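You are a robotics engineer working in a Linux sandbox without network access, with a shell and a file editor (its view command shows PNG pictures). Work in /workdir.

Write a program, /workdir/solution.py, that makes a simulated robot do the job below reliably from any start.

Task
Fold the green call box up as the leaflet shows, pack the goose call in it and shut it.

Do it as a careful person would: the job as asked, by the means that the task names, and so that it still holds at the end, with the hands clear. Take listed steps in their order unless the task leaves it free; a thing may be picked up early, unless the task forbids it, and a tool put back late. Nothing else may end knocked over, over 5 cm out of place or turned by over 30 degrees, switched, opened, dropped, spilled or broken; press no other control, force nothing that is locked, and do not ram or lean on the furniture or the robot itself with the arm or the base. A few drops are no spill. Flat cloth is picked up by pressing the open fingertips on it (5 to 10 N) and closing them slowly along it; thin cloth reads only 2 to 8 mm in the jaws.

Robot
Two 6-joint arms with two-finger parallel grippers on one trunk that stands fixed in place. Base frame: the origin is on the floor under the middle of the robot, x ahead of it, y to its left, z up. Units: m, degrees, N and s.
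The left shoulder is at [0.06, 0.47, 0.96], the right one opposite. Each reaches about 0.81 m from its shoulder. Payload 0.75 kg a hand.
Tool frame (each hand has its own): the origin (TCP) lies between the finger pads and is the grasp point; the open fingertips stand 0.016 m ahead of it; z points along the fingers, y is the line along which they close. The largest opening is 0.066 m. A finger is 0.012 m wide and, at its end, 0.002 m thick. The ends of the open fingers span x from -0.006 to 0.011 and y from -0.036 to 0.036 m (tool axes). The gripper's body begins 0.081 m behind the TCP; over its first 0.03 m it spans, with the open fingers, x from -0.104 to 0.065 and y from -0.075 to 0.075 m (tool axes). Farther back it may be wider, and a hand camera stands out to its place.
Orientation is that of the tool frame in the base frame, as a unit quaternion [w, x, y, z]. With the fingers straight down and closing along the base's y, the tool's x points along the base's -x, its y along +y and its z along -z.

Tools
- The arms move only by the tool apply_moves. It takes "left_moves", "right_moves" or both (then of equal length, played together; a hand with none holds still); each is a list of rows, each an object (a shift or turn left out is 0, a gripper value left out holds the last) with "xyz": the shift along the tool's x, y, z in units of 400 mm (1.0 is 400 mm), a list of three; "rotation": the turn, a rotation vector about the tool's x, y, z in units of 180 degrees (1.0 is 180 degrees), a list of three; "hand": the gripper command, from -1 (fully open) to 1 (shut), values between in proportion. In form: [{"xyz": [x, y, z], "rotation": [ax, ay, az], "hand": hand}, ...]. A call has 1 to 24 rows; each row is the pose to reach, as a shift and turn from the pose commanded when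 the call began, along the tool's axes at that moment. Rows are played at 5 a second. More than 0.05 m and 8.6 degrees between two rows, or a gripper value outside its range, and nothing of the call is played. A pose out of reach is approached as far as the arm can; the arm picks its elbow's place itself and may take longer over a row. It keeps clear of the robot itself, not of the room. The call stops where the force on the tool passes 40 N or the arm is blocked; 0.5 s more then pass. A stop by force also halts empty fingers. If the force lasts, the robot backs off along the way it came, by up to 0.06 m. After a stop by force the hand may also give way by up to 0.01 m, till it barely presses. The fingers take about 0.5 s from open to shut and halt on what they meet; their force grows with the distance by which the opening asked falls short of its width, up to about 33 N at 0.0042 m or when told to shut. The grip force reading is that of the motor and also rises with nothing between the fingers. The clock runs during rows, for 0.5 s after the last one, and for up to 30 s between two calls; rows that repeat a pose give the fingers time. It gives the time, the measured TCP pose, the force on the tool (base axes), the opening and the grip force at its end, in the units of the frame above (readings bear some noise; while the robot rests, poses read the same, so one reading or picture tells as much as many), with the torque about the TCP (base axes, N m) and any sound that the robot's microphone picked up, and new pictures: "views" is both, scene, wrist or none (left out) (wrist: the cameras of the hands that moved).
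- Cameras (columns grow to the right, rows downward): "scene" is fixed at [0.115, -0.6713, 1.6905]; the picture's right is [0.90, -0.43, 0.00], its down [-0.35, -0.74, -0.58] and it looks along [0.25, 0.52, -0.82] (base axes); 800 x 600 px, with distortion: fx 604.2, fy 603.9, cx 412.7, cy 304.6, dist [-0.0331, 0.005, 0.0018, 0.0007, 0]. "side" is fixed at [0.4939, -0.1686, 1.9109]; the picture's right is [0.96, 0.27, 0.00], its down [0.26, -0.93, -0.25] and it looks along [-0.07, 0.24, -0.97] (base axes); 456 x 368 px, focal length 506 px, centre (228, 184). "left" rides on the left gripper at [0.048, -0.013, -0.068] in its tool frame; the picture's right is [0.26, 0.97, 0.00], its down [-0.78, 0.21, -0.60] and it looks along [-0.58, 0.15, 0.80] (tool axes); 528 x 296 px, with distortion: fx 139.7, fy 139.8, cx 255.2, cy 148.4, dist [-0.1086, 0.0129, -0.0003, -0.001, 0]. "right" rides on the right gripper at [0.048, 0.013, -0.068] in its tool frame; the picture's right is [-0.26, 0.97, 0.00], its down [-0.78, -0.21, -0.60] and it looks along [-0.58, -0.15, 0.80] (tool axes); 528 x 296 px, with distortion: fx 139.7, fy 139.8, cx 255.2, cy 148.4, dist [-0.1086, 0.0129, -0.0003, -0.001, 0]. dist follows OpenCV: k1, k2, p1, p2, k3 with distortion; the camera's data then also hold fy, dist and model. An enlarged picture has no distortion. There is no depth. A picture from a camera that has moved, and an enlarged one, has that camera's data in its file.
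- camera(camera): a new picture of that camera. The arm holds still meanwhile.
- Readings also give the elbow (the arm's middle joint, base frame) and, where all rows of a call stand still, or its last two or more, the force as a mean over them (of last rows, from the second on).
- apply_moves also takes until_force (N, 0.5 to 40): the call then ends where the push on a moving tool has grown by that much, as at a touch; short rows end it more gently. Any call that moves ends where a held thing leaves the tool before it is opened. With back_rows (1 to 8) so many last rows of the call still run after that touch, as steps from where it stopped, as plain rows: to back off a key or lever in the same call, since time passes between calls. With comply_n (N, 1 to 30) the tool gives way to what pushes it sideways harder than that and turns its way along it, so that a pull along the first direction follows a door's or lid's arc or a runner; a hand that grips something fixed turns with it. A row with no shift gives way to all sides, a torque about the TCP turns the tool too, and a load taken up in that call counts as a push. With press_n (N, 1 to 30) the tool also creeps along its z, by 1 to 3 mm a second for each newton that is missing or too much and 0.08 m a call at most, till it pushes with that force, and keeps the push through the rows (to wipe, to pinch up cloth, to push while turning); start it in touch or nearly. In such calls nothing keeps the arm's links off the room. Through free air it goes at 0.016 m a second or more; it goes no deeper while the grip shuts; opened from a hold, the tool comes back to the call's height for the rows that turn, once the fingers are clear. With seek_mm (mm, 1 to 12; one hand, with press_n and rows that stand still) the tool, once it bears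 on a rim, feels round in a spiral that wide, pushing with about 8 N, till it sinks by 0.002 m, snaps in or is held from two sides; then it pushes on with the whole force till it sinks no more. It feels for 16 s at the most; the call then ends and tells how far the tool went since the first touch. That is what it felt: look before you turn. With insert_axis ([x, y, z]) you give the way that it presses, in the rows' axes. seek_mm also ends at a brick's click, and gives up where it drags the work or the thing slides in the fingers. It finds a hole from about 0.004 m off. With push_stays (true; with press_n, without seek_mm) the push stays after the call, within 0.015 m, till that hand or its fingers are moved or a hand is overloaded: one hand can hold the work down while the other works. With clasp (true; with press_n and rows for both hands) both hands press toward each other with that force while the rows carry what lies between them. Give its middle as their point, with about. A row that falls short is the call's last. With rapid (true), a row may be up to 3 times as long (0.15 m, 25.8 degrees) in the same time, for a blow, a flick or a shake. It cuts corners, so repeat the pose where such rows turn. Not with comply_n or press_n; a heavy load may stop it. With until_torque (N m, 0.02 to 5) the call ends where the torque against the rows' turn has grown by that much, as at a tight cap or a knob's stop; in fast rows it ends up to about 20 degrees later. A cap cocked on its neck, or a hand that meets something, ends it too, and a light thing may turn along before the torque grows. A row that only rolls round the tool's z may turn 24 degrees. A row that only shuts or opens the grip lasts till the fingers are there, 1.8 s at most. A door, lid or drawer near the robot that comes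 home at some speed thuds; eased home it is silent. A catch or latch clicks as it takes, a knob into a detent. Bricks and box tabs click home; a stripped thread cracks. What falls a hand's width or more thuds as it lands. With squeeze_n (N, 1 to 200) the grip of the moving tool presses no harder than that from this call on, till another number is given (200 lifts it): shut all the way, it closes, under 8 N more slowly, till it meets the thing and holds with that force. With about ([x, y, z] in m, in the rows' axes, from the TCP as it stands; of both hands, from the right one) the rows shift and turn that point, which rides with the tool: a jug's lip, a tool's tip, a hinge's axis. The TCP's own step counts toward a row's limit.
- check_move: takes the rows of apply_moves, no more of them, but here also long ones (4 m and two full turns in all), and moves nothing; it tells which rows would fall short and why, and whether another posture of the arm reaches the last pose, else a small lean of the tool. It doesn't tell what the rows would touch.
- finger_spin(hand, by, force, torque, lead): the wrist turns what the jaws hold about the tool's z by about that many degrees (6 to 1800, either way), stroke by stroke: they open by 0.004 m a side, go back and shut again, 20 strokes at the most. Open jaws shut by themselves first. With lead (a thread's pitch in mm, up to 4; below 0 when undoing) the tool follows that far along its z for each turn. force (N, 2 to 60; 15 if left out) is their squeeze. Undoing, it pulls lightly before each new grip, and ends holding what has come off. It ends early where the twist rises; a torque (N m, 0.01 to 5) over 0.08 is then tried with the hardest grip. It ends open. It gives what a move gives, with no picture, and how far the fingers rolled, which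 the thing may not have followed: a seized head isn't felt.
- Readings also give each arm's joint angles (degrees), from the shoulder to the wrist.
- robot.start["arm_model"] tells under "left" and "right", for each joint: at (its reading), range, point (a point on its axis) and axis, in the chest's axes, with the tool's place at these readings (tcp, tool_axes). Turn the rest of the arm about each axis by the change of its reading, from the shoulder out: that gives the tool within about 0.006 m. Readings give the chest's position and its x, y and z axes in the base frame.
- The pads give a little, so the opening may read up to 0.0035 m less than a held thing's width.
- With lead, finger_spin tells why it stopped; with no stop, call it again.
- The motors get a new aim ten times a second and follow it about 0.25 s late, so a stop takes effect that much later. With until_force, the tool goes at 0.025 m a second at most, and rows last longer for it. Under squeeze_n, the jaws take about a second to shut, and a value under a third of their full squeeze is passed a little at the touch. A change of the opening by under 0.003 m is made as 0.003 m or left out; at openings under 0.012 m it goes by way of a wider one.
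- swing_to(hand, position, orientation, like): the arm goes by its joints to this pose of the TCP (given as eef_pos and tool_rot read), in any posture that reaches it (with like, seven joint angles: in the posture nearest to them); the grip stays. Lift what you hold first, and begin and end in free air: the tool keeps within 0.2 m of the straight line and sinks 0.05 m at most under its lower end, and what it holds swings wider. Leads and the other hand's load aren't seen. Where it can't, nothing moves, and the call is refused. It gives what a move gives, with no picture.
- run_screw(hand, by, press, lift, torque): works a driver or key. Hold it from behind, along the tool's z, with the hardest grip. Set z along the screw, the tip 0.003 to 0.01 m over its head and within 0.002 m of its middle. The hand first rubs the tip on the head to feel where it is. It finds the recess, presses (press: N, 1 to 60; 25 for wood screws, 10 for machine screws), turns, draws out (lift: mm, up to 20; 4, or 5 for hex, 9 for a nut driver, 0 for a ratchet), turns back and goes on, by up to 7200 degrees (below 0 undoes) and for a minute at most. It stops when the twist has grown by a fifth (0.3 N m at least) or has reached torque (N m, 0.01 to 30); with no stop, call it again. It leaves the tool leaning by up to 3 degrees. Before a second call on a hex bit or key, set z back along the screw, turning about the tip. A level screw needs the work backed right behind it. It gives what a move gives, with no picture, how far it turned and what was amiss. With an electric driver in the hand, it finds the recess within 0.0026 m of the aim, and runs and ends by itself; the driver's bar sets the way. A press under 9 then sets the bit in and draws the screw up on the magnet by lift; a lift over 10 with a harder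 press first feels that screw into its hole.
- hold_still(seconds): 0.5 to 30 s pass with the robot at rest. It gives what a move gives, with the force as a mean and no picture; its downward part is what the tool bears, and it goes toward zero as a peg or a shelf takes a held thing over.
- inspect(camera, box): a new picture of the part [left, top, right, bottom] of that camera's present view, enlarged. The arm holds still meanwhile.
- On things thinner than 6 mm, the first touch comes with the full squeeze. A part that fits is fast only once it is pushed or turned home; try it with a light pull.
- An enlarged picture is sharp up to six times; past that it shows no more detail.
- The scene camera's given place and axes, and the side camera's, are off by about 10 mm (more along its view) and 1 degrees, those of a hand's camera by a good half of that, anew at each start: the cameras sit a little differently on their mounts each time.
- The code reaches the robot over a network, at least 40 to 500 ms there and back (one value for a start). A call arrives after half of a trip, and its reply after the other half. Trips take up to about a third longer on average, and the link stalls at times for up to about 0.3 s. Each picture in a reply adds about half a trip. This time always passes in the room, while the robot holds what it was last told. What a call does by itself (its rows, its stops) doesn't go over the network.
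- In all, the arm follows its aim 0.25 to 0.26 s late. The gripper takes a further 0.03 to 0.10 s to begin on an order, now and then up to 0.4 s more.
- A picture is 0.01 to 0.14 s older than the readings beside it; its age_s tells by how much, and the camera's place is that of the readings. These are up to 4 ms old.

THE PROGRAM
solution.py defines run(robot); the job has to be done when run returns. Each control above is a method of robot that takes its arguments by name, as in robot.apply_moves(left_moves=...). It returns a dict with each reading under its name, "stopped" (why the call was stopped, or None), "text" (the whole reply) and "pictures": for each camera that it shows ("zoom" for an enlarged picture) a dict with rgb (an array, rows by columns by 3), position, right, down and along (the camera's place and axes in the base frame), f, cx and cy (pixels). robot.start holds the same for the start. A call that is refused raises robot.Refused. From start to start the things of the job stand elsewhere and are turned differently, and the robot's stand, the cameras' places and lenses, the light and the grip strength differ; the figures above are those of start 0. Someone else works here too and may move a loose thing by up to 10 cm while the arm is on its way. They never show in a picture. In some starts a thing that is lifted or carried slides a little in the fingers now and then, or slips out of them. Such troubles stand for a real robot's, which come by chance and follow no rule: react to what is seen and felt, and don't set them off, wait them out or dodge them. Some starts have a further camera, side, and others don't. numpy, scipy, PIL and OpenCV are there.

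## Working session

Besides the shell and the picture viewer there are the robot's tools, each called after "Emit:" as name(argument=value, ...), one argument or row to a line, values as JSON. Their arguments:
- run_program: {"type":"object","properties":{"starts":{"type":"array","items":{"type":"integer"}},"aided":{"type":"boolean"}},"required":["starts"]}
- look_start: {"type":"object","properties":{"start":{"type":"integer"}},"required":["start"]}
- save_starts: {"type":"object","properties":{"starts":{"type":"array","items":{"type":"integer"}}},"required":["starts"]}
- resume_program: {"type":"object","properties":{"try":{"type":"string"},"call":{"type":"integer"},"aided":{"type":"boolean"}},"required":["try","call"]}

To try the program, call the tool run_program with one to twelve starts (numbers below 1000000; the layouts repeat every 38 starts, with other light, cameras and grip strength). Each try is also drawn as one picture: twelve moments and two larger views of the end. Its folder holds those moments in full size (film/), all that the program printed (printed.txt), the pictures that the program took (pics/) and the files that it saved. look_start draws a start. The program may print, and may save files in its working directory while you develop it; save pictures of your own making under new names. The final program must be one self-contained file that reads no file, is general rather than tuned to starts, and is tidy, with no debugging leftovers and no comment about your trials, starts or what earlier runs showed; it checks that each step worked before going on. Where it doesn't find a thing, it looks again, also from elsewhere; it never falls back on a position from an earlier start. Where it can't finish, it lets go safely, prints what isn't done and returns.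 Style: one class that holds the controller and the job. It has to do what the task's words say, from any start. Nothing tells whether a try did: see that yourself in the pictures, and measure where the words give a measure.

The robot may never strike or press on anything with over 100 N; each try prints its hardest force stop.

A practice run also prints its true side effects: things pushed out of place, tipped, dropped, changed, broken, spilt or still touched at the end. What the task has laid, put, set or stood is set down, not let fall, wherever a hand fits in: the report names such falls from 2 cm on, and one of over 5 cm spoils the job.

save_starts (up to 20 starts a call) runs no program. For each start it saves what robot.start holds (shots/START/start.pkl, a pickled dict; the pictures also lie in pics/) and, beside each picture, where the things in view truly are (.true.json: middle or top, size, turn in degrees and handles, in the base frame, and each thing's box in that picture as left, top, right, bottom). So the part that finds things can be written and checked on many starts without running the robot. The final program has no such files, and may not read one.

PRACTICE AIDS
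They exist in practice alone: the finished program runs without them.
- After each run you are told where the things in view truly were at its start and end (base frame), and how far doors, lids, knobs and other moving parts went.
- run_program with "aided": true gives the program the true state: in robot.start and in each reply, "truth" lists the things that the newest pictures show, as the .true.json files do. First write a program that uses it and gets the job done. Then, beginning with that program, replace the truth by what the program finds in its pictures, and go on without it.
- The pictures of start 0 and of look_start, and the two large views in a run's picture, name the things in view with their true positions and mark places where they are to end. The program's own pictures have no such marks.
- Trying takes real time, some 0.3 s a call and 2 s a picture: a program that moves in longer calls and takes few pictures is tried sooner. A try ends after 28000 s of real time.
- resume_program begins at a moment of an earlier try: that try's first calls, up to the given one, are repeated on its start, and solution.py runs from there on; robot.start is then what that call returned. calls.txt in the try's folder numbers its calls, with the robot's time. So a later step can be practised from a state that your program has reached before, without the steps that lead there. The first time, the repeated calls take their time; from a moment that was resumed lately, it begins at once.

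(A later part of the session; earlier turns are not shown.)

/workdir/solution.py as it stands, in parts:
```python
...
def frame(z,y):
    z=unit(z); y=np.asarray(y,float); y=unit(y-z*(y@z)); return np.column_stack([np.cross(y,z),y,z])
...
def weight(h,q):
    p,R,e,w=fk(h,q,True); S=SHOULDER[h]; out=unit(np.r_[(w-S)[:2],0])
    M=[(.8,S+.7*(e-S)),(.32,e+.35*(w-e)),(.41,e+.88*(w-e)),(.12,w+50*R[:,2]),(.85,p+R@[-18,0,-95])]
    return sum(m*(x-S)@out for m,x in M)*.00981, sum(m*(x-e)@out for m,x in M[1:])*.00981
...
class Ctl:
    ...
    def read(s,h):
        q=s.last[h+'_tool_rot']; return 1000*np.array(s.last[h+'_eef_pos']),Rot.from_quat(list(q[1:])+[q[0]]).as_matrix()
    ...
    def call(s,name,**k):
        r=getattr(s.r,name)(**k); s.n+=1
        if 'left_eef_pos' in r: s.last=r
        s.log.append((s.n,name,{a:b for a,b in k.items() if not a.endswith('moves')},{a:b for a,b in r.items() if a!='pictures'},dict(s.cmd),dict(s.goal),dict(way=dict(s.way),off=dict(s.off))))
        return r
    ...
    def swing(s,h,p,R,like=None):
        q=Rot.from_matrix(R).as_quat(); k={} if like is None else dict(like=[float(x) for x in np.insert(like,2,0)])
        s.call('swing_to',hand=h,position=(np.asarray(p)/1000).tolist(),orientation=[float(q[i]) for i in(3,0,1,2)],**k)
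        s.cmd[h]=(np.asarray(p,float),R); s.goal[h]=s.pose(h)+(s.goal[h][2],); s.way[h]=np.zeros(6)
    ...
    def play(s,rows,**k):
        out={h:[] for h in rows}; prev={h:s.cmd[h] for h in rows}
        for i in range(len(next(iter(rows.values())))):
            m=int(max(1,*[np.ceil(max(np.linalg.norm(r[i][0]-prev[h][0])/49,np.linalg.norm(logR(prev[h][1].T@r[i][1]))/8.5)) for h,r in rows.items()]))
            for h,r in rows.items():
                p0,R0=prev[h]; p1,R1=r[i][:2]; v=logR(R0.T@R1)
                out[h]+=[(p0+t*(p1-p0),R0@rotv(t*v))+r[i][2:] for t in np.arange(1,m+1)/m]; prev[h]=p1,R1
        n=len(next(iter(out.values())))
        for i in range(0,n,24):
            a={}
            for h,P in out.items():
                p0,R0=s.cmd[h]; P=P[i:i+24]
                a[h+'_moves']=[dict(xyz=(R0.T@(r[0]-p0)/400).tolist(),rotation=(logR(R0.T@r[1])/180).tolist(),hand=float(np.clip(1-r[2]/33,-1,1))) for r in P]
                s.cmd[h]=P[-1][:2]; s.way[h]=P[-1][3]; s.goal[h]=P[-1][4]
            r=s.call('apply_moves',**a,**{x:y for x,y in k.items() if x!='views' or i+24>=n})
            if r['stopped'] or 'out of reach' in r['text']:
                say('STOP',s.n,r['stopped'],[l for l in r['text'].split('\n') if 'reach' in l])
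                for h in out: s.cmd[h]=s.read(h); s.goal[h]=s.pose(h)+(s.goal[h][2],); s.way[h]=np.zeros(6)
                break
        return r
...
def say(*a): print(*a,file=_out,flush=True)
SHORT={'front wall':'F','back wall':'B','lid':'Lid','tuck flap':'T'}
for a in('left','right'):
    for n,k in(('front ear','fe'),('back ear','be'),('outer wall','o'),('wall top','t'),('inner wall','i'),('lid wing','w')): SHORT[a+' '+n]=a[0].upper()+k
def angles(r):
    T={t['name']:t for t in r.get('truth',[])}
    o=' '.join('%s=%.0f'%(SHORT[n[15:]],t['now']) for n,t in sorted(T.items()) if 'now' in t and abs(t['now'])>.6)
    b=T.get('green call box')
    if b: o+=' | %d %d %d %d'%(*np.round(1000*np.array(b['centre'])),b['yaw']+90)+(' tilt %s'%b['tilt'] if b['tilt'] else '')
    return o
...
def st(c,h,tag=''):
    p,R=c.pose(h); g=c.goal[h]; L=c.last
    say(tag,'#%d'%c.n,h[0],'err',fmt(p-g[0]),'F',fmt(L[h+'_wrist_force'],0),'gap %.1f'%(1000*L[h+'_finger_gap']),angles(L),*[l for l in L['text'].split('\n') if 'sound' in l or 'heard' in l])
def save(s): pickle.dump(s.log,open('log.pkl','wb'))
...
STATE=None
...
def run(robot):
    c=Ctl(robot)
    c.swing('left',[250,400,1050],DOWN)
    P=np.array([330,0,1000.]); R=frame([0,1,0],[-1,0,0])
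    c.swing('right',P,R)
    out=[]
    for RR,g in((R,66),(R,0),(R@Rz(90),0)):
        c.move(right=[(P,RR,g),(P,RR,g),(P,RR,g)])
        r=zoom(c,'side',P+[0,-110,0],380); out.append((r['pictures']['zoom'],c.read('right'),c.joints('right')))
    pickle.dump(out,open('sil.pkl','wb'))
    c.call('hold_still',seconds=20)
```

View /workdir/out/t.png

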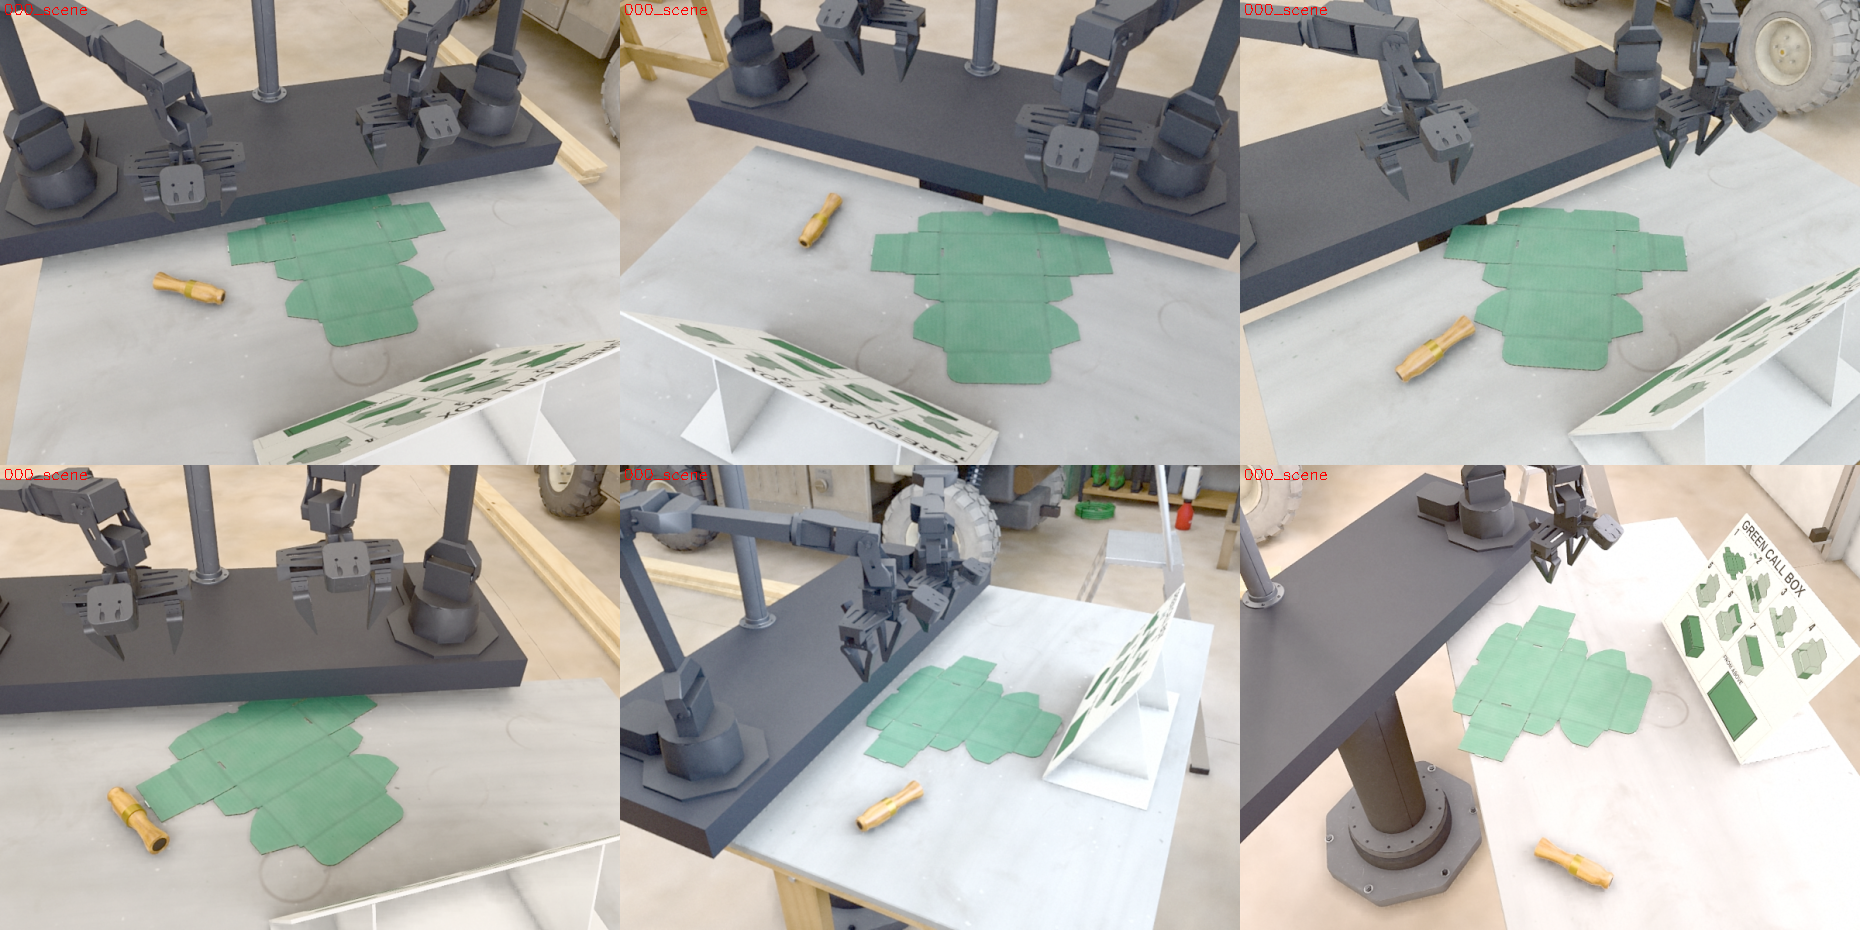

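```bash
mkdir -p /workdir/src && cd /workdir && cat > src/a_head.py <<'E'
"""Fold the green call box, pack the goose call in it and shut it.

Lengths are in mm, angles in degrees, forces in N. The box frame has its origin on the table under the middle of the
base, u toward the lid, v to the left and w up. Hand poses in it are written for the left hand and mirrored for the
right, so that a positive v always means the hand's own side.
"""
from collections import namedtuple

import cv2
import numpy as np
from scipy.ndimage import map_coordinates
from scipy.optimize import least_squares
from scipy.spatial.transform import Rotation

HANDS = ('left', 'right')
SIDE = {'left': 1, 'right': -1}
OTHER = {'left': 'right', 'right': 'left'}
OPEN = 66.0

# The arm: shoulder, links, joint limits and joint stiffness (N m per radian).
SHOULDER = {h: np.array([60.0, 470.0 * SIDE[h], 960.0]) for h in HANDS}
UPPER_ARM, FOREARM, WRIST = np.array([59.55, 0.0, 300.0]), 300.0, 199.7
TOOL_AT_ZERO = np.array([[0, 0, 1.0], [0, 1, 0], [-1, 0, 0]])
LIMITS = np.array([[-175, -104, 2, -175, -105, -175], [175, 70, 178, 175, 126, 175]])
STIFFNESS = np.array([200.0, 250.0, 250.0, 100.0, 150.0, 50.0])
# How far a joint rests from its aim after moving up (first row) or down; shoulder and elbow per N m of weight.
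TRAIL = np.array([[-0.1, 0.02, 0.02, -0.3, -0.4, -0.25], [0.12, 0.225, 0.3, 0.3, 0.1, 0.25]])
DOWN = np.diag([-1.0, 1.0, -1.0])

Pose = namedtuple('Pose', 'p R gap push')


class Trouble(Exception):
    """A step of the job could not be done."""


def cosd(a):
    return np.cos(np.radians(a))


def sind(a):
    return np.sin(np.radians(a))


def unit(v):
    return np.asarray(v, float) / np.linalg.norm(v)


def wrap(a, period=360):
    return (a + period / 2) % period - period / 2


def rx(a):
    return np.array([[1, 0, 0], [0, cosd(a), -sind(a)], [0, sind(a), cosd(a)]])


def ry(a):
    return np.array([[cosd(a), 0, sind(a)], [0, 1, 0], [-sind(a), 0, cosd(a)]])


def rz(a):
    return np.array([[cosd(a), -sind(a), 0], [sind(a), cosd(a), 0], [0, 0, 1]])


def turn_by(vector):
    return Rotation.from_rotvec(vector, degrees=True).as_matrix()


def turn_of(R):
    return Rotation.from_matrix(R).as_rotvec(degrees=True)


def aim(roll=0, out=0, back=0):
    """A tool pointing down, rolled about the vertical, leant out to its own side and then back toward the lid."""
    return ry(back) @ rx(-out) @ rz(roll) @ DOWN


def blend(a, b, t):
    return Pose(a.p + t * (b.p - a.p), a.R @ turn_by(t * turn_of(a.R.T @ b.R)), a.gap + t * (b.gap - a.gap),
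                a.push + t * (b.push - a.push))


def linkage(hand, q):
    """The TCP, the tool's axes, and a point on and the direction of every joint axis."""
    s, shoulder = -SIDE[hand], SHOULDER[hand]
    upper = rz(s * q[0]) @ ry(q[1])
    fore = upper @ ry(q[2] - 90)
    tool = fore @ rx(s * q[3]) @ ry(q[4])
    elbow = shoulder + upper @ UPPER_ARM
    wrist = elbow + FOREARM * fore[:, 0]
    points = np.array([shoulder, shoulder, elbow, wrist, wrist, wrist])
    axes = np.array([[0, 0, s], upper[:, 1], upper[:, 1], s * fore[:, 0], tool[:, 1], s * tool[:, 0]])
    return wrist + WRIST * tool[:, 0], tool @ rx(s * q[5]) @ TOOL_AT_ZERO, points, axes


def forward(hand, q):
    return linkage(hand, q)[:2]


def jacobian(hand, q):
    """The TCP's shift per radian of each joint."""
    p, _, points, axes = linkage(hand, q)
    return np.cross(axes, p - points).T


def inverse(hand, p, R, near):
    """The joint angles nearest to `near` that reach a pose with the elbow up, or None."""
    s, length = -SIDE[hand], np.linalg.norm(UPPER_ARM)
    wrist = p - WRIST * R[:, 2] - SHOULDER[hand]
    waist, out, far = np.degrees(np.arctan2(wrist[1], wrist[0])), np.hypot(*wrist[:2]), np.linalg.norm(wrist)
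    if not 100 < far < length + FOREARM - 0.1:
        return None
    rise = np.degrees(np.arctan2(wrist[2], out) + np.arccos((length**2 + far**2 - FOREARM**2) / (2 * length * far)))
    shoulder = 90 - rise - np.degrees(np.arctan2(UPPER_ARM[0], UPPER_ARM[2]))
    dip = np.degrees(np.arctan2(length * sind(rise) - wrist[2], out - length * cosd(rise)))
    M = (rz(waist) @ ry(dip)).T @ R @ TOOL_AT_ZERO.T
    found = []
    for g in (1, -1):
        last = [s * np.arctan2(g * M[1, 0], -g * M[2, 0]), g * np.arccos(np.clip(M[0, 0], -1, 1)),
                s * np.arctan2(g * M[0, 1], g * M[0, 2])]
        found.append(near + wrap(np.r_[s * waist, shoulder, dip - shoulder + 90, np.degrees(last)] - near))
    return min(found, key=lambda q: np.abs(q - near).sum())


def trail(hand, q, way):
    """How far the joints come to rest from their aim, given the way (+1, -1 or 0) each has last moved."""
    p, R, (shoulder, _, elbow, wrist, *_), _ = linkage(hand, q)
    out = unit(np.r_[(wrist - shoulder)[:2], 0])
    masses = [(0.8, shoulder + 0.7 * (elbow - shoulder)), (0.32, elbow + 0.35 * (wrist - elbow)),
              (0.41, elbow + 0.88 * (wrist - elbow)), (0.12, wrist + 50 * R[:, 2]), (0.85, p + R @ [-18, 0, -95])]
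    load = np.ones(6)
    load[1] = 0.00981 * sum(m * (x - shoulder) @ out for m, x in masses)
    load[2] = 0.00981 * sum(m * (x - elbow) @ out for m, x in masses[1:])
    return load * (TRAIL[0] + TRAIL[1] + way * (TRAIL[0] - TRAIL[1])) / 2


def strain(hand, q, push):
    """How far the joints' aims must lead for the tool to push with a force."""
    return np.degrees(jacobian(hand, q).T @ push / 1000 / STIFFNESS)
E
cat > src/c_ctl.py <<'E'


class BoxPacker:
    """The controller of both arms and the job."""

    def __init__(self, robot):
        self.robot = robot
        self.reply = robot.start
        self.offset = {h: np.zeros(6) for h in HANDS}
        self.way = {h: np.zeros(6) for h in HANDS}
        self.command = {h: self.reading(h) for h in HANDS}
        self.goal = {h: Pose(*self.reading(h), OPEN, np.zeros(3)) for h in HANDS}
        self.origin, self.yaw = None, 0.0

    # ---------------------------------------------------------------- the arms

    def call(self, name, **arguments):
        reply = getattr(self.robot, name)(**arguments)
        if 'left_eef_pos' in reply:
            self.reply = reply
        return reply

    def reading(self, hand):
        w, *xyz = self.reply[hand + '_tool_rot']
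        return 1000 * np.array(self.reply[hand + '_eef_pos']), Rotation.from_quat(xyz + [w]).as_matrix()

    def joints(self, hand):
        """The six joint readings, refined by the finer reading of the TCP."""
        q = np.delete(np.array(self.reply[hand + '_joint angles'], float), 2)
        J = np.radians(jacobian(hand, q))
        return q + J.T @ np.linalg.solve(J @ J.T + 2 * np.eye(3), self.reading(hand)[0] - forward(hand, q)[0])

    def pose(self, hand):
        """Where the tool truly is, as far as the calibration tells."""
        return Pose(*forward(hand, self.joints(hand) + self.offset[hand]), self.goal[hand].gap, np.zeros(3))

    def gap(self, hand):
        return 1000 * self.reply[hand + '_finger_gap']

    def move(self, step=45, turn=8, **arguments):
        """Lead one hand or both through lists of poses, in rows of at most `step` and `turn`; False if stopped."""
        routes = {h: arguments.pop(h) for h in HANDS if h in arguments}
        paths = {h: [self.goal[h]] for h in routes}
        for i in range(max(map(len, routes.values()))):
            legs = {h: (paths[h][-1], route[min(i, len(route) - 1)]) for h, route in routes.items()}
            size = max(max(np.linalg.norm(b.p - a.p) / step, np.linalg.norm(turn_of(a.R.T @ b.R)) / turn)
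                       for a, b in legs.values())
            count = max(1, int(np.ceil(size - 1e-6)))
            for h, (a, b) in legs.items():
                paths[h] += [blend(a, b, (k + 1) / count) for k in range(count)]
        return self.play({h: self.aims(h, path) for h, path in paths.items()}, **arguments)

    def aims(self, hand, path):
        """For each pose after the first, the pose to command so that the soft joints get there."""
        q, way, held, rows = self.joints(hand), self.way[hand], None, []
        for pose in path:
            q = inverse(hand, pose.p, pose.R, q + self.offset[hand])
            if q is None:
                raise Trouble('the %s arm cannot reach its work' % hand)
            q = q - self.offset[hand]
            target = q + strain(hand, q, pose.push)
            if held is None:
                held = target
                continue
            moved = np.abs(target - held) > 0.06
            way, held = np.where(moved, np.sign(target - held), way), np.where(moved, target, held)
            rows.append((Pose(*forward(hand, target - trail(hand, q, way)), pose.gap, pose.push), pose, way))
        return rows

    def play(self, rows, **options):
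        """Send rows of (command, goal, way), split to the size and number that a call takes."""
        steps = {h: [] for h in rows}
        last = {h: Pose(*self.command[h], self.goal[h].gap, np.zeros(3)) for h in rows}
        for row in zip(*rows.values()):
            size = max(max(np.linalg.norm(r[0].p - last[h].p) / 49.5,
                           np.linalg.norm(turn_of(last[h].R.T @ r[0].R)) / 8.55) for h, r in zip(rows, row))
            count = max(1, int(np.ceil(size)))
            for h, r in zip(rows, row):
                steps[h] += [(blend(last[h], r[0], (k + 1) / count), r[1], r[2]) for k in range(count)]
                last[h] = r[0]
        total = max(map(len, steps.values()))
        for first in range(0, total, 24):
            moves = {}
            for h in steps:
                part, (p, R) = steps[h][first:first + 24], self.command[h]
                moves[h + '_moves'] = [dict(xyz=(R.T @ (c.p - p) / 400).tolist(),
                                            rotation=(turn_of(R.T @ c.R) / 180).tolist(),
                                            hand=float(np.clip(1 - 2 * c.gap / OPEN, -1, 1))) for c, _, _ in part]
                self.command[h], self.goal[h], self.way[h] = part[-1][0][:2], part[-1][1], part[-1][2]
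            reply = self.call('apply_moves', **moves, **options)
            if reply['stopped'] or 'out of reach' in reply['text']:
                for h in steps:
                    self.command[h], self.goal[h], self.way[h] = self.reading(h), self.pose(h), np.zeros(6)
                return False
        return True

    def travel(self, **poses):
        """Take hands through free air by their joints, to the posture with the wrist bent downward."""
        ends = {h: inverse(h, pose.p, pose.R, np.array([45, 30, 100, 0, 120, 0.0])) for h, pose in poses.items()}
        if any(q is None for q in ends.values()):
            raise Trouble('an arm cannot reach its work')
        starts = {h: self.joints(h) + self.offset[h] for h in poses}
        count = 1
        while True:
            paths = {h: [Pose(*forward(h, starts[h] + k / count * (ends[h] - starts[h])), pose.gap, np.zeros(3))
                         for k in range(count + 1)] for h, pose in poses.items()}
            size = max(max(np.linalg.norm(b.p - a.p) / 47, np.linalg.norm(turn_of(a.R.T @ b.R)) / 8.3,
                           np.abs(ends[h] - starts[h]).max() / count / 12)
                       for h, path in paths.items() for a, b in zip(path, path[1:]))
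            if size <= 1:
                return self.play({h: self.aims(h, path) for h, path in paths.items()})
            count = max(count + 1, int(count * size))

    def wait(self, seconds):
        self.call('hold_still', seconds=seconds)

    def tip(self, hand, point, R, gap=0.0, finger=0, push=(0, 0, 0), depth=0.0):
        """The pose that puts a fingertip (+1 or -1 along the tool's y, 0 between them) at a point of the box frame.

        With `depth` the place that far up the fingers goes there instead.
        """
        mirror = np.diag([1.0, SIDE[hand], 1.0])
        axes = rz(self.yaw) @ mirror
        tcp = np.asarray(point, float) - R @ [2.5, finger * gap / 2, 16 - depth]
        return Pose(self.origin + axes @ tcp, axes @ R @ mirror, float(gap), axes @ np.asarray(push, float))

    def shifted(self, hand, by, gap=None):
        """The hand's goal, moved in the box frame and with no push."""
        goal = self.goal[hand]
        by = rz(self.yaw) @ np.multiply(by, [1, SIDE[hand], 1])
        return Pose(goal.p + by, goal.R, goal.gap if gap is None else gap, np.zeros(3))
E
cat > dev/hook.py <<'E'

# ------------------------------------------------------------------ development harness
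import pickle, time, base64, zlib
_out=open('out.txt','w')
def say(*a): print(*a,file=_out,flush=True)
def fmt(v,k=0): return '['+' '.join('%.*f'%(k,x) for x in v)+']'
SHORT={'front wall':'F','back wall':'B','lid':'Lid','tuck flap':'T'}
for _a in('left','right'):
    for _n,_k in(('front ear','fe'),('back ear','be'),('outer wall','o'),('wall top','t'),('inner wall','i'),('lid wing','w')): SHORT[_a+' '+_n]=_a[0].upper()+_k
def truth_of(r): return {t['name']:t for t in r.get('truth',[])}
class Dev(BoxPacker):
    SKIP=('robot','reply','log','marks','shown')
    def __init__(s,robot):
        super().__init__(robot); s.n=0; s.log=[]; s.marks={}; s.shown={}; s.cams={k:{a:(b if a!='rgb' else b.shape) for a,b in v.items()} for k,v in robot.start.get('pictures',{}).items()}
        if STATE: s.__dict__.update(pickle.loads(zlib.decompress(base64.b64decode(STATE)))); s.goal={h:Pose(*g) for h,g in s.goal.items()}
    def mark(s,name):
        d={k:v for k,v in s.__dict__.items() if k not in s.SKIP}; d['goal']={h:tuple(g) for h,g in s.goal.items()}
        s.marks[name]=(s.n,pickle.dumps(d)); pickle.dump(s.marks,open('marks.pkl','wb')); say('==',name,'call',s.n,'t=%.0f'%s.reply['time'])
    def local(s,h):
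        P=s.pose(h); return rz(s.yaw).T@(P.p+P.R@[2.5,0,16]-s.origin)*[1,SIDE[h],1]
    def call(s,name,**k):
        r=super().call(name,**k); s.n+=1
        s.log.append((s.n,name,{a:b for a,b in k.items() if not a.endswith('moves')},{a:b for a,b in r.items() if a!='pictures'},dict(s.command),{h:tuple(g) for h,g in s.goal.items()}))
        if name in('apply_moves','hold_still','swing_to'):
            o='#%d'%s.n
            for h in HANDS:
                if h+'_moves' in k and s.origin is not None:
                    P=s.pose(h); g=s.goal[h]; e=rz(s.yaw).T@(P.p-g.p)*[1,SIDE[h],1]
                    o+=' %s%s e%s'%(h[0].upper(),fmt(s.local(h)),fmt(e))
                    if g.gap<12: o+=' g%.1f'%s.gap(h)
                    if np.linalg.norm(r[h+'_wrist_force'])>17: o+=' F%d'%np.linalg.norm(r[h+'_wrist_force'])
            T=truth_of(r); now={SHORT[n[15:]]:round(t['now']) for n,t in sorted(T.items()) if 'now' in t}
            b=T.get('green call box')
            if b: now['box']=(*[round(1000*x) for x in b['centre']],round(b['yaw']+90))+((b['tilt'],) if b['tilt'] else ())
            o+=' |'+''.join(' %s=%s'%(a,str(v).replace(' ','')) for a,v in now.items() if s.shown.get(a,0)!=v); s.shown.update(now)
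            extra=[l for l in r['text'].split('\n') if any(w in l for w in('sound','heard','reach','clear of','stopped','short'))]
            say(o,*[l[:170] for l in extra])
        return r
    def true_box(s):
        b=truth_of(s.reply)['green call box']; s.origin=np.array([1000*b['centre'][0],1000*b['centre'][1],740.]); s.yaw=b['yaw']+90
    def snap(s,cam='scene',size=520,at=(0,0,50)):
        if DRY: return
        c=s.cams[cam]; d=(s.origin+at)/1000-c['position']; z=d@c['along']
        u=c['cx']+c['f']*(d@c['right'])/z; v=c['cy']+c['f']*(d@c['down'])/z; w=c['f']*size/z/2000
        H,W=c['rgb'][:2]; hh=w*H/W; u=np.clip(u,w,W-w); v=np.clip(v,hh,H-hh)
        return s.call('inspect',camera=cam,box=[int(u-w),int(v-hh),int(u+w),int(v+hh)])
    def done(s): pickle.dump(s.log,open('log.pkl','wb'))
DRY=False
E
cat > dev/mk.py <<'E'
import sys,pickle,base64,zlib,glob
# mk.py exp.py [run mark]: solution.py = src + harness + experiment
src=''.join(open(f).read() for f in sorted(glob.glob('src/*.py')) if 'z_' not in f)+open('dev/hook.py').read()
state=None;mark=None
if len(sys.argv)>2:
    run=glob.glob('runs/'+sys.argv[2]+'*')[0]; mark=sys.argv[3]; n,d=pickle.load(open(run+'/marks.pkl','rb'))[mark]
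    state=base64.b64encode(zlib.compress(d)).decode(); print('resume',run[5:],'call',n)
src+='STATE=%r\nMARK=%r\n'%(state,mark)
open('solution.py','w').write(src+open('dev/'+sys.argv[1]).read())
E
cat > dev/dry.py <<'E'
# dry run of solution.py on a kinematic stand-in: reach, joint limits, clearances to table, deck and the other hand
import sys,pickle,numpy as np,os
from scipy.spatial import cKDTree
start=pickle.load(open('shots/%s/start.pkl'%(sys.argv[1] if len(sys.argv)>1 else 8),'rb'))
import json; start['truth']=json.load(open('shots/%s/pics/000_scene.true.json'%(sys.argv[1] if len(sys.argv)>1 else 8)))['things']
src=open('solution.py').read(); os.makedirs('/tmp/dry',exist_ok=True); os.chdir('/tmp/dry'); G={}; exec(src,G); G['DRY']=True; G['say']=lambda *a:print(*a) if a[0]=='==' else None
globals().update({k:G[k] for k in 'forward inverse linkage turn_by Rotation LIMITS HANDS Dev'.split()})
def boxpts(x,y,z,d=8):
    g=np.stack(np.meshgrid(*[np.linspace(a,b,max(2,int(abs(b-a)/d)+1)) for a,b in(x,y,z)]),-1).reshape(-1,3); return g
def hand_pts(h,gap):
    P=[boxpts((-20,20),(-75,75),(-70,-95)),boxpts((20,35),(-40,40),(-90,-95)),boxpts((-30,25),(-28,28),(-95,-165)),boxpts((-104,-60),(-22,22),(-92,-130)),boxpts((-60,-30),(-15,15),(-110,-130)),
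       boxpts((45,65),np.array([-23,-3])*(1 if h=='left' else -1),(-68,-88)),boxpts((-35,35),(-35,35),(-165,-235),12)]
    F=[]
    for t in np.arange(8,88,6):
        w=min(6+.34*t,27); a=.09*t; b=min(2+.37*t,24)
        for s in(1,-1): F+=[[2.5+x,s*(gap/2+y),16-t] for x in(-w,0,w) for y in(a,b)]
    return np.vstack(P),np.array(F)
class Fake:
    class Refused(Exception): pass
    def __init__(s):
        s.start=start; s.t=0; s.n=0; s.q={h:np.delete(np.array(start[h+'_joint angles']),2) for h in HANDS}; s.gap={h:66. for h in HANDS}; s.dev=None
    def state(s):
        r=dict(stopped=None,text='',time=s.t,pictures={},truth=start['truth'])
        for h in HANDS:
            p,R=forward(h,s.q[h]); x=Rotation.from_matrix(R).as_quat()
            r.update({h+'_eef_pos':p/1000,h+'_tool_rot':[x[3],*x[:3]],h+'_joint angles':np.insert(s.q[h],2,0),h+'_finger_gap':max(s.gap[h],3)/1000,h+'_wrist_force':np.zeros(3),h+'_gripper_force':0})
        return r
    def hold_still(s,seconds): s.t+=seconds; s.n+=1; return s.state()
    def camera(s,**k): s.n+=1; return s.state()
    inspect=camera
    def apply_moves(s,**k):
        s.n+=1; rows={h:k[h+'_moves'] for h in HANDS if h+'_moves' in k}; base={h:forward(h,s.q[h]) for h in rows}; worst={}
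        def note(key,v,lim):
            if v<lim: worst[key]=min(worst.get(key,1e9),v)
        N=len(next(iter(rows.values())))
        for i in range(N):
            for h in rows:
                r=rows[h][i]; p,R=base[h]; q=inverse(h,p+R@np.array(r['xyz'])*400,R@turn_by(np.array(r['rotation'])*180),s.q[h])
                if q is None: note(h+' unreachable',0,1); continue
                note(h+' jump',-np.abs(q-s.q[h]).max(),-20); s.q[h]=q; s.gap[h]=33*(1-r['hand'])
                m=np.minimum(q-LIMITS[0],LIMITS[1]-q); note('%s limit j%d'%(h,m.argmin()),m.min(),6); note(h+' singular',abs(q[4]),14)
            W={}
            for h in HANDS:
                q=s.q[h]+s.dev.offset[h]; p,R,pts,_=linkage(h,q); B,F=hand_pts(h,s.gap[h]); B=p+B@R.T; F=p+F@R.T; W[h]=np.vstack([B,F])
                if h in rows:
                    note(h+' table',B[:,2].min()-740,10); X=W[h]; note(h+' deck',np.maximum(X[:,0]-180,X[:,2]-835).min(),15)
            note('hands',cKDTree(W['left']).query(W['right'],distance_upper_bound=40)[0].min(),22)
        s.t+=.2*N+.7
        if worst: print('  #%d'%s.dev.n,{a:round(float(b)) for a,b in worst.items()})
        return s.state()
f=Fake(); init=Dev.__init__
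def init2(s,robot):
    init(s,robot); f.dev=s
    if G['STATE']:
        for h in HANDS: f.q[h]=inverse(h,*s.command[h],np.array([45,30,100,0,120,0.])); f.gap[h]=s.goal[h].gap
        s.reply=f.state()
Dev.__init__=init2; Dev.true_box=(lambda s,tb=Dev.true_box:tb(s) if s.origin is None else None)
G['run'](f); print('time %.0f calls %d'%(f.t,f.n))
E
```

```text
(no output)
```

```bash
cd /workdir && ls -R src dev | head -50 && cat src/a_head.py
```

```text
dev:
cal1.py
cal2.py
ctl.py
dbg.py
deck.py
dry.py
e1.py
e2.py
e3.py
e4.py
e5.py
e6.py
e7.py
e8.py
fr1.py
geo.py
hook.py
kin.py
lay.py
lib0.py
mk.py
mont.py
rect.py
rect2.py
sil.py
stiff.py
tile.py
vis0.py

src:
a_head.py
c_ctl.py
"""Fold the green call box, pack the goose call in it and shut it.

Lengths are in mm, angles in degrees, forces in N. The box frame has its origin on the table under the middle of the
base, u toward the lid, v to the left and w up. Hand poses in it are written for the left hand and mirrored for the
right, so that a positive v always means the hand's own side.
"""
from collections import namedtuple

import cv2
import numpy as np
from scipy.ndimage import map_coordinates
from scipy.optimize import least_squares
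from scipy.spatial.transform import Rotation

HANDS = ('left', 'right')
SIDE = {'left': 1, 'right': -1}
OTHER = {'left': 'right', 'right': 'left'}
OPEN = 66.0

# The arm: shoulder, links, joint limits and joint stiffness (N m per radian).
SHOULDER = {h: np.array([60.0, 470.0 * SIDE[h], 960.0]) for h in HANDS}
UPPER_ARM, FOREARM, WRIST = np.array([59.55, 0.0, 300.0]), 300.0, 199.7
TOOL_AT_ZERO = np.array([[0, 0, 1.0], [0, 1, 0], [-1, 0, 0]])
LIMITS = np.array([[-175, -104, 2, -175, -105, -175], [175, 70, 178, 175, 126, 175]])
STIFFNESS = np.array([200.0, 250.0, 250.0, 100.0, 150.0, 50.0])
# How far a joint rests from its aim after moving up (first row) or down; shoulder and elbow per N m of weight.
TRAIL = np.array([[-0.1, 0.02, 0.02, -0.3, -0.4, -0.25], [0.12, 0.225, 0.3, 0.3, 0.1, 0.25]])
DOWN = np.diag([-1.0, 1.0, -1.0])

Pose = namedtuple('Pose', 'p R gap push')


class Trouble(Exception):
    """A step of the job could not be done."""


def cosd(a):
    return np.cos(np.radians(a))


def sind(a):
    return np.sin(np.radians(a))


def unit(v):
    return np.asarray(v, float) / np.linalg.norm(v)


def wrap(a, period=360):
    return (a + period / 2) % period - period / 2


def rx(a):
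    return np.array([[1, 0, 0], [0, cosd(a), -sind(a)], [0, sind(a), cosd(a)]])


def ry(a):
    return np.array([[cosd(a), 0, sind(a)], [0, 1, 0], [-sind(a), 0, cosd(a)]])


def rz(a):
    return np.array([[cosd(a), -sind(a), 0], [sind(a), cosd(a), 0], [0, 0, 1]])


def turn_by(vector):
    return Rotation.from_rotvec(vector, degrees=True).as_matrix()


def turn_of(R):
    return Rotation.from_matrix(R).as_rotvec(degrees=True)


def aim(roll=0, out=0, back=0):
    """A tool pointing down, rolled about the vertical, leant out to its own side and then back toward the lid."""
    return ry(back) @ rx(-out) @ rz(roll) @ DOWN


def blend(a, b, t):
    return Pose(a.p + t * (b.p - a.p), a.R @ turn_by(t * turn_of(a.R.T @ b.R)), a.gap + t * (b.gap - a.gap),
                a.push + t * (b.push - a.push))


def linkage(hand, q):
    """The TCP, the tool's axes, and a point on and the direction of every joint axis."""
    s, shoulder = -SIDE[hand], SHOULDER[hand]
    upper = rz(s * q[0]) @ ry(q[1])
    fore = upper @ ry(q[2] - 90)
    tool = fore @ rx(s * q[3]) @ ry(q[4])
    elbow = shoulder + upper @ UPPER_ARM
    wrist = elbow + FOREARM * fore[:, 0]
    points = np.array([shoulder, shoulder, elbow, wrist, wrist, wrist])
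    axes = np.array([[0, 0, s], upper[:, 1], upper[:, 1], s * fore[:, 0], tool[:, 1], s * tool[:, 0]])
    return wrist + WRIST * tool[:, 0], tool @ rx(s * q[5]) @ TOOL_AT_ZERO, points, axes


def forward(hand, q):
    return linkage(hand, q)[:2]


def jacobian(hand, q):
    """The TCP's shift per radian of each joint."""
    p, _, points, axes = linkage(hand, q)
    return np.cross(axes, p - points).T


def inverse(hand, p, R, near):
    """The joint angles nearest to `near` that reach a pose with the elbow up, or None."""
    s, length = -SIDE[hand], np.linalg.norm(UPPER_ARM)
    wrist = p - WRIST * R[:, 2] - SHOULDER[hand]
    waist, out, far = np.degrees(np.arctan2(wrist[1], wrist[0])), np.hypot(*wrist[:2]), np.linalg.norm(wrist)
    if not 100 < far < length + FOREARM - 0.1:
        return None
    rise = np.degrees(np.arctan2(wrist[2], out) + np.arccos((length**2 + far**2 - FOREARM**2) / (2 * length * far)))
    shoulder = 90 - rise - np.degrees(np.arctan2(UPPER_ARM[0], UPPER_ARM[2]))
    dip = np.degrees(np.arctan2(length * sind(rise) - wrist[2], out - length * cosd(rise)))
    M = (rz(waist) @ ry(dip)).T @ R @ TOOL_AT_ZERO.T
    found = []
    for g in (1, -1):
        last = [s * np.arctan2(g * M[1, 0], -g * M[2, 0]), g * np.arccos(np.clip(M[0, 0], -1, 1)),
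                s * np.arctan2(g * M[0, 1], g * M[0, 2])]
        found.append(near + wrap(np.r_[s * waist, shoulder, dip - shoulder + 90, np.degrees(last)] - near))
    return min(found, key=lambda q: np.abs(q - near).sum())


def trail(hand, q, way):
    """How far the joints come to rest from their aim, given the way (+1, -1 or 0) each has last moved."""
    p, R, (shoulder, _, elbow, wrist, *_), _ = linkage(hand, q)
    out = unit(np.r_[(wrist - shoulder)[:2], 0])
    masses = [(0.8, shoulder + 0.7 * (elbow - shoulder)), (0.32, elbow + 0.35 * (wrist - elbow)),
              (0.41, elbow + 0.88 * (wrist - elbow)), (0.12, wrist + 50 * R[:, 2]), (0.85, p + R @ [-18, 0, -95])]
    load = np.ones(6)
    load[1] = 0.00981 * sum(m * (x - shoulder) @ out for m, x in masses)
    load[2] = 0.00981 * sum(m * (x - elbow) @ out for m, x in masses[1:])
    return load * (TRAIL[0] + TRAIL[1] + way * (TRAIL[0] - TRAIL[1])) / 2


def strain(hand, q, push):
    """How far the joints' aims must lead for the tool to push with a force."""
    return np.degrees(jacobian(hand, q).T @ push / 1000 / STIFFNESS)
```

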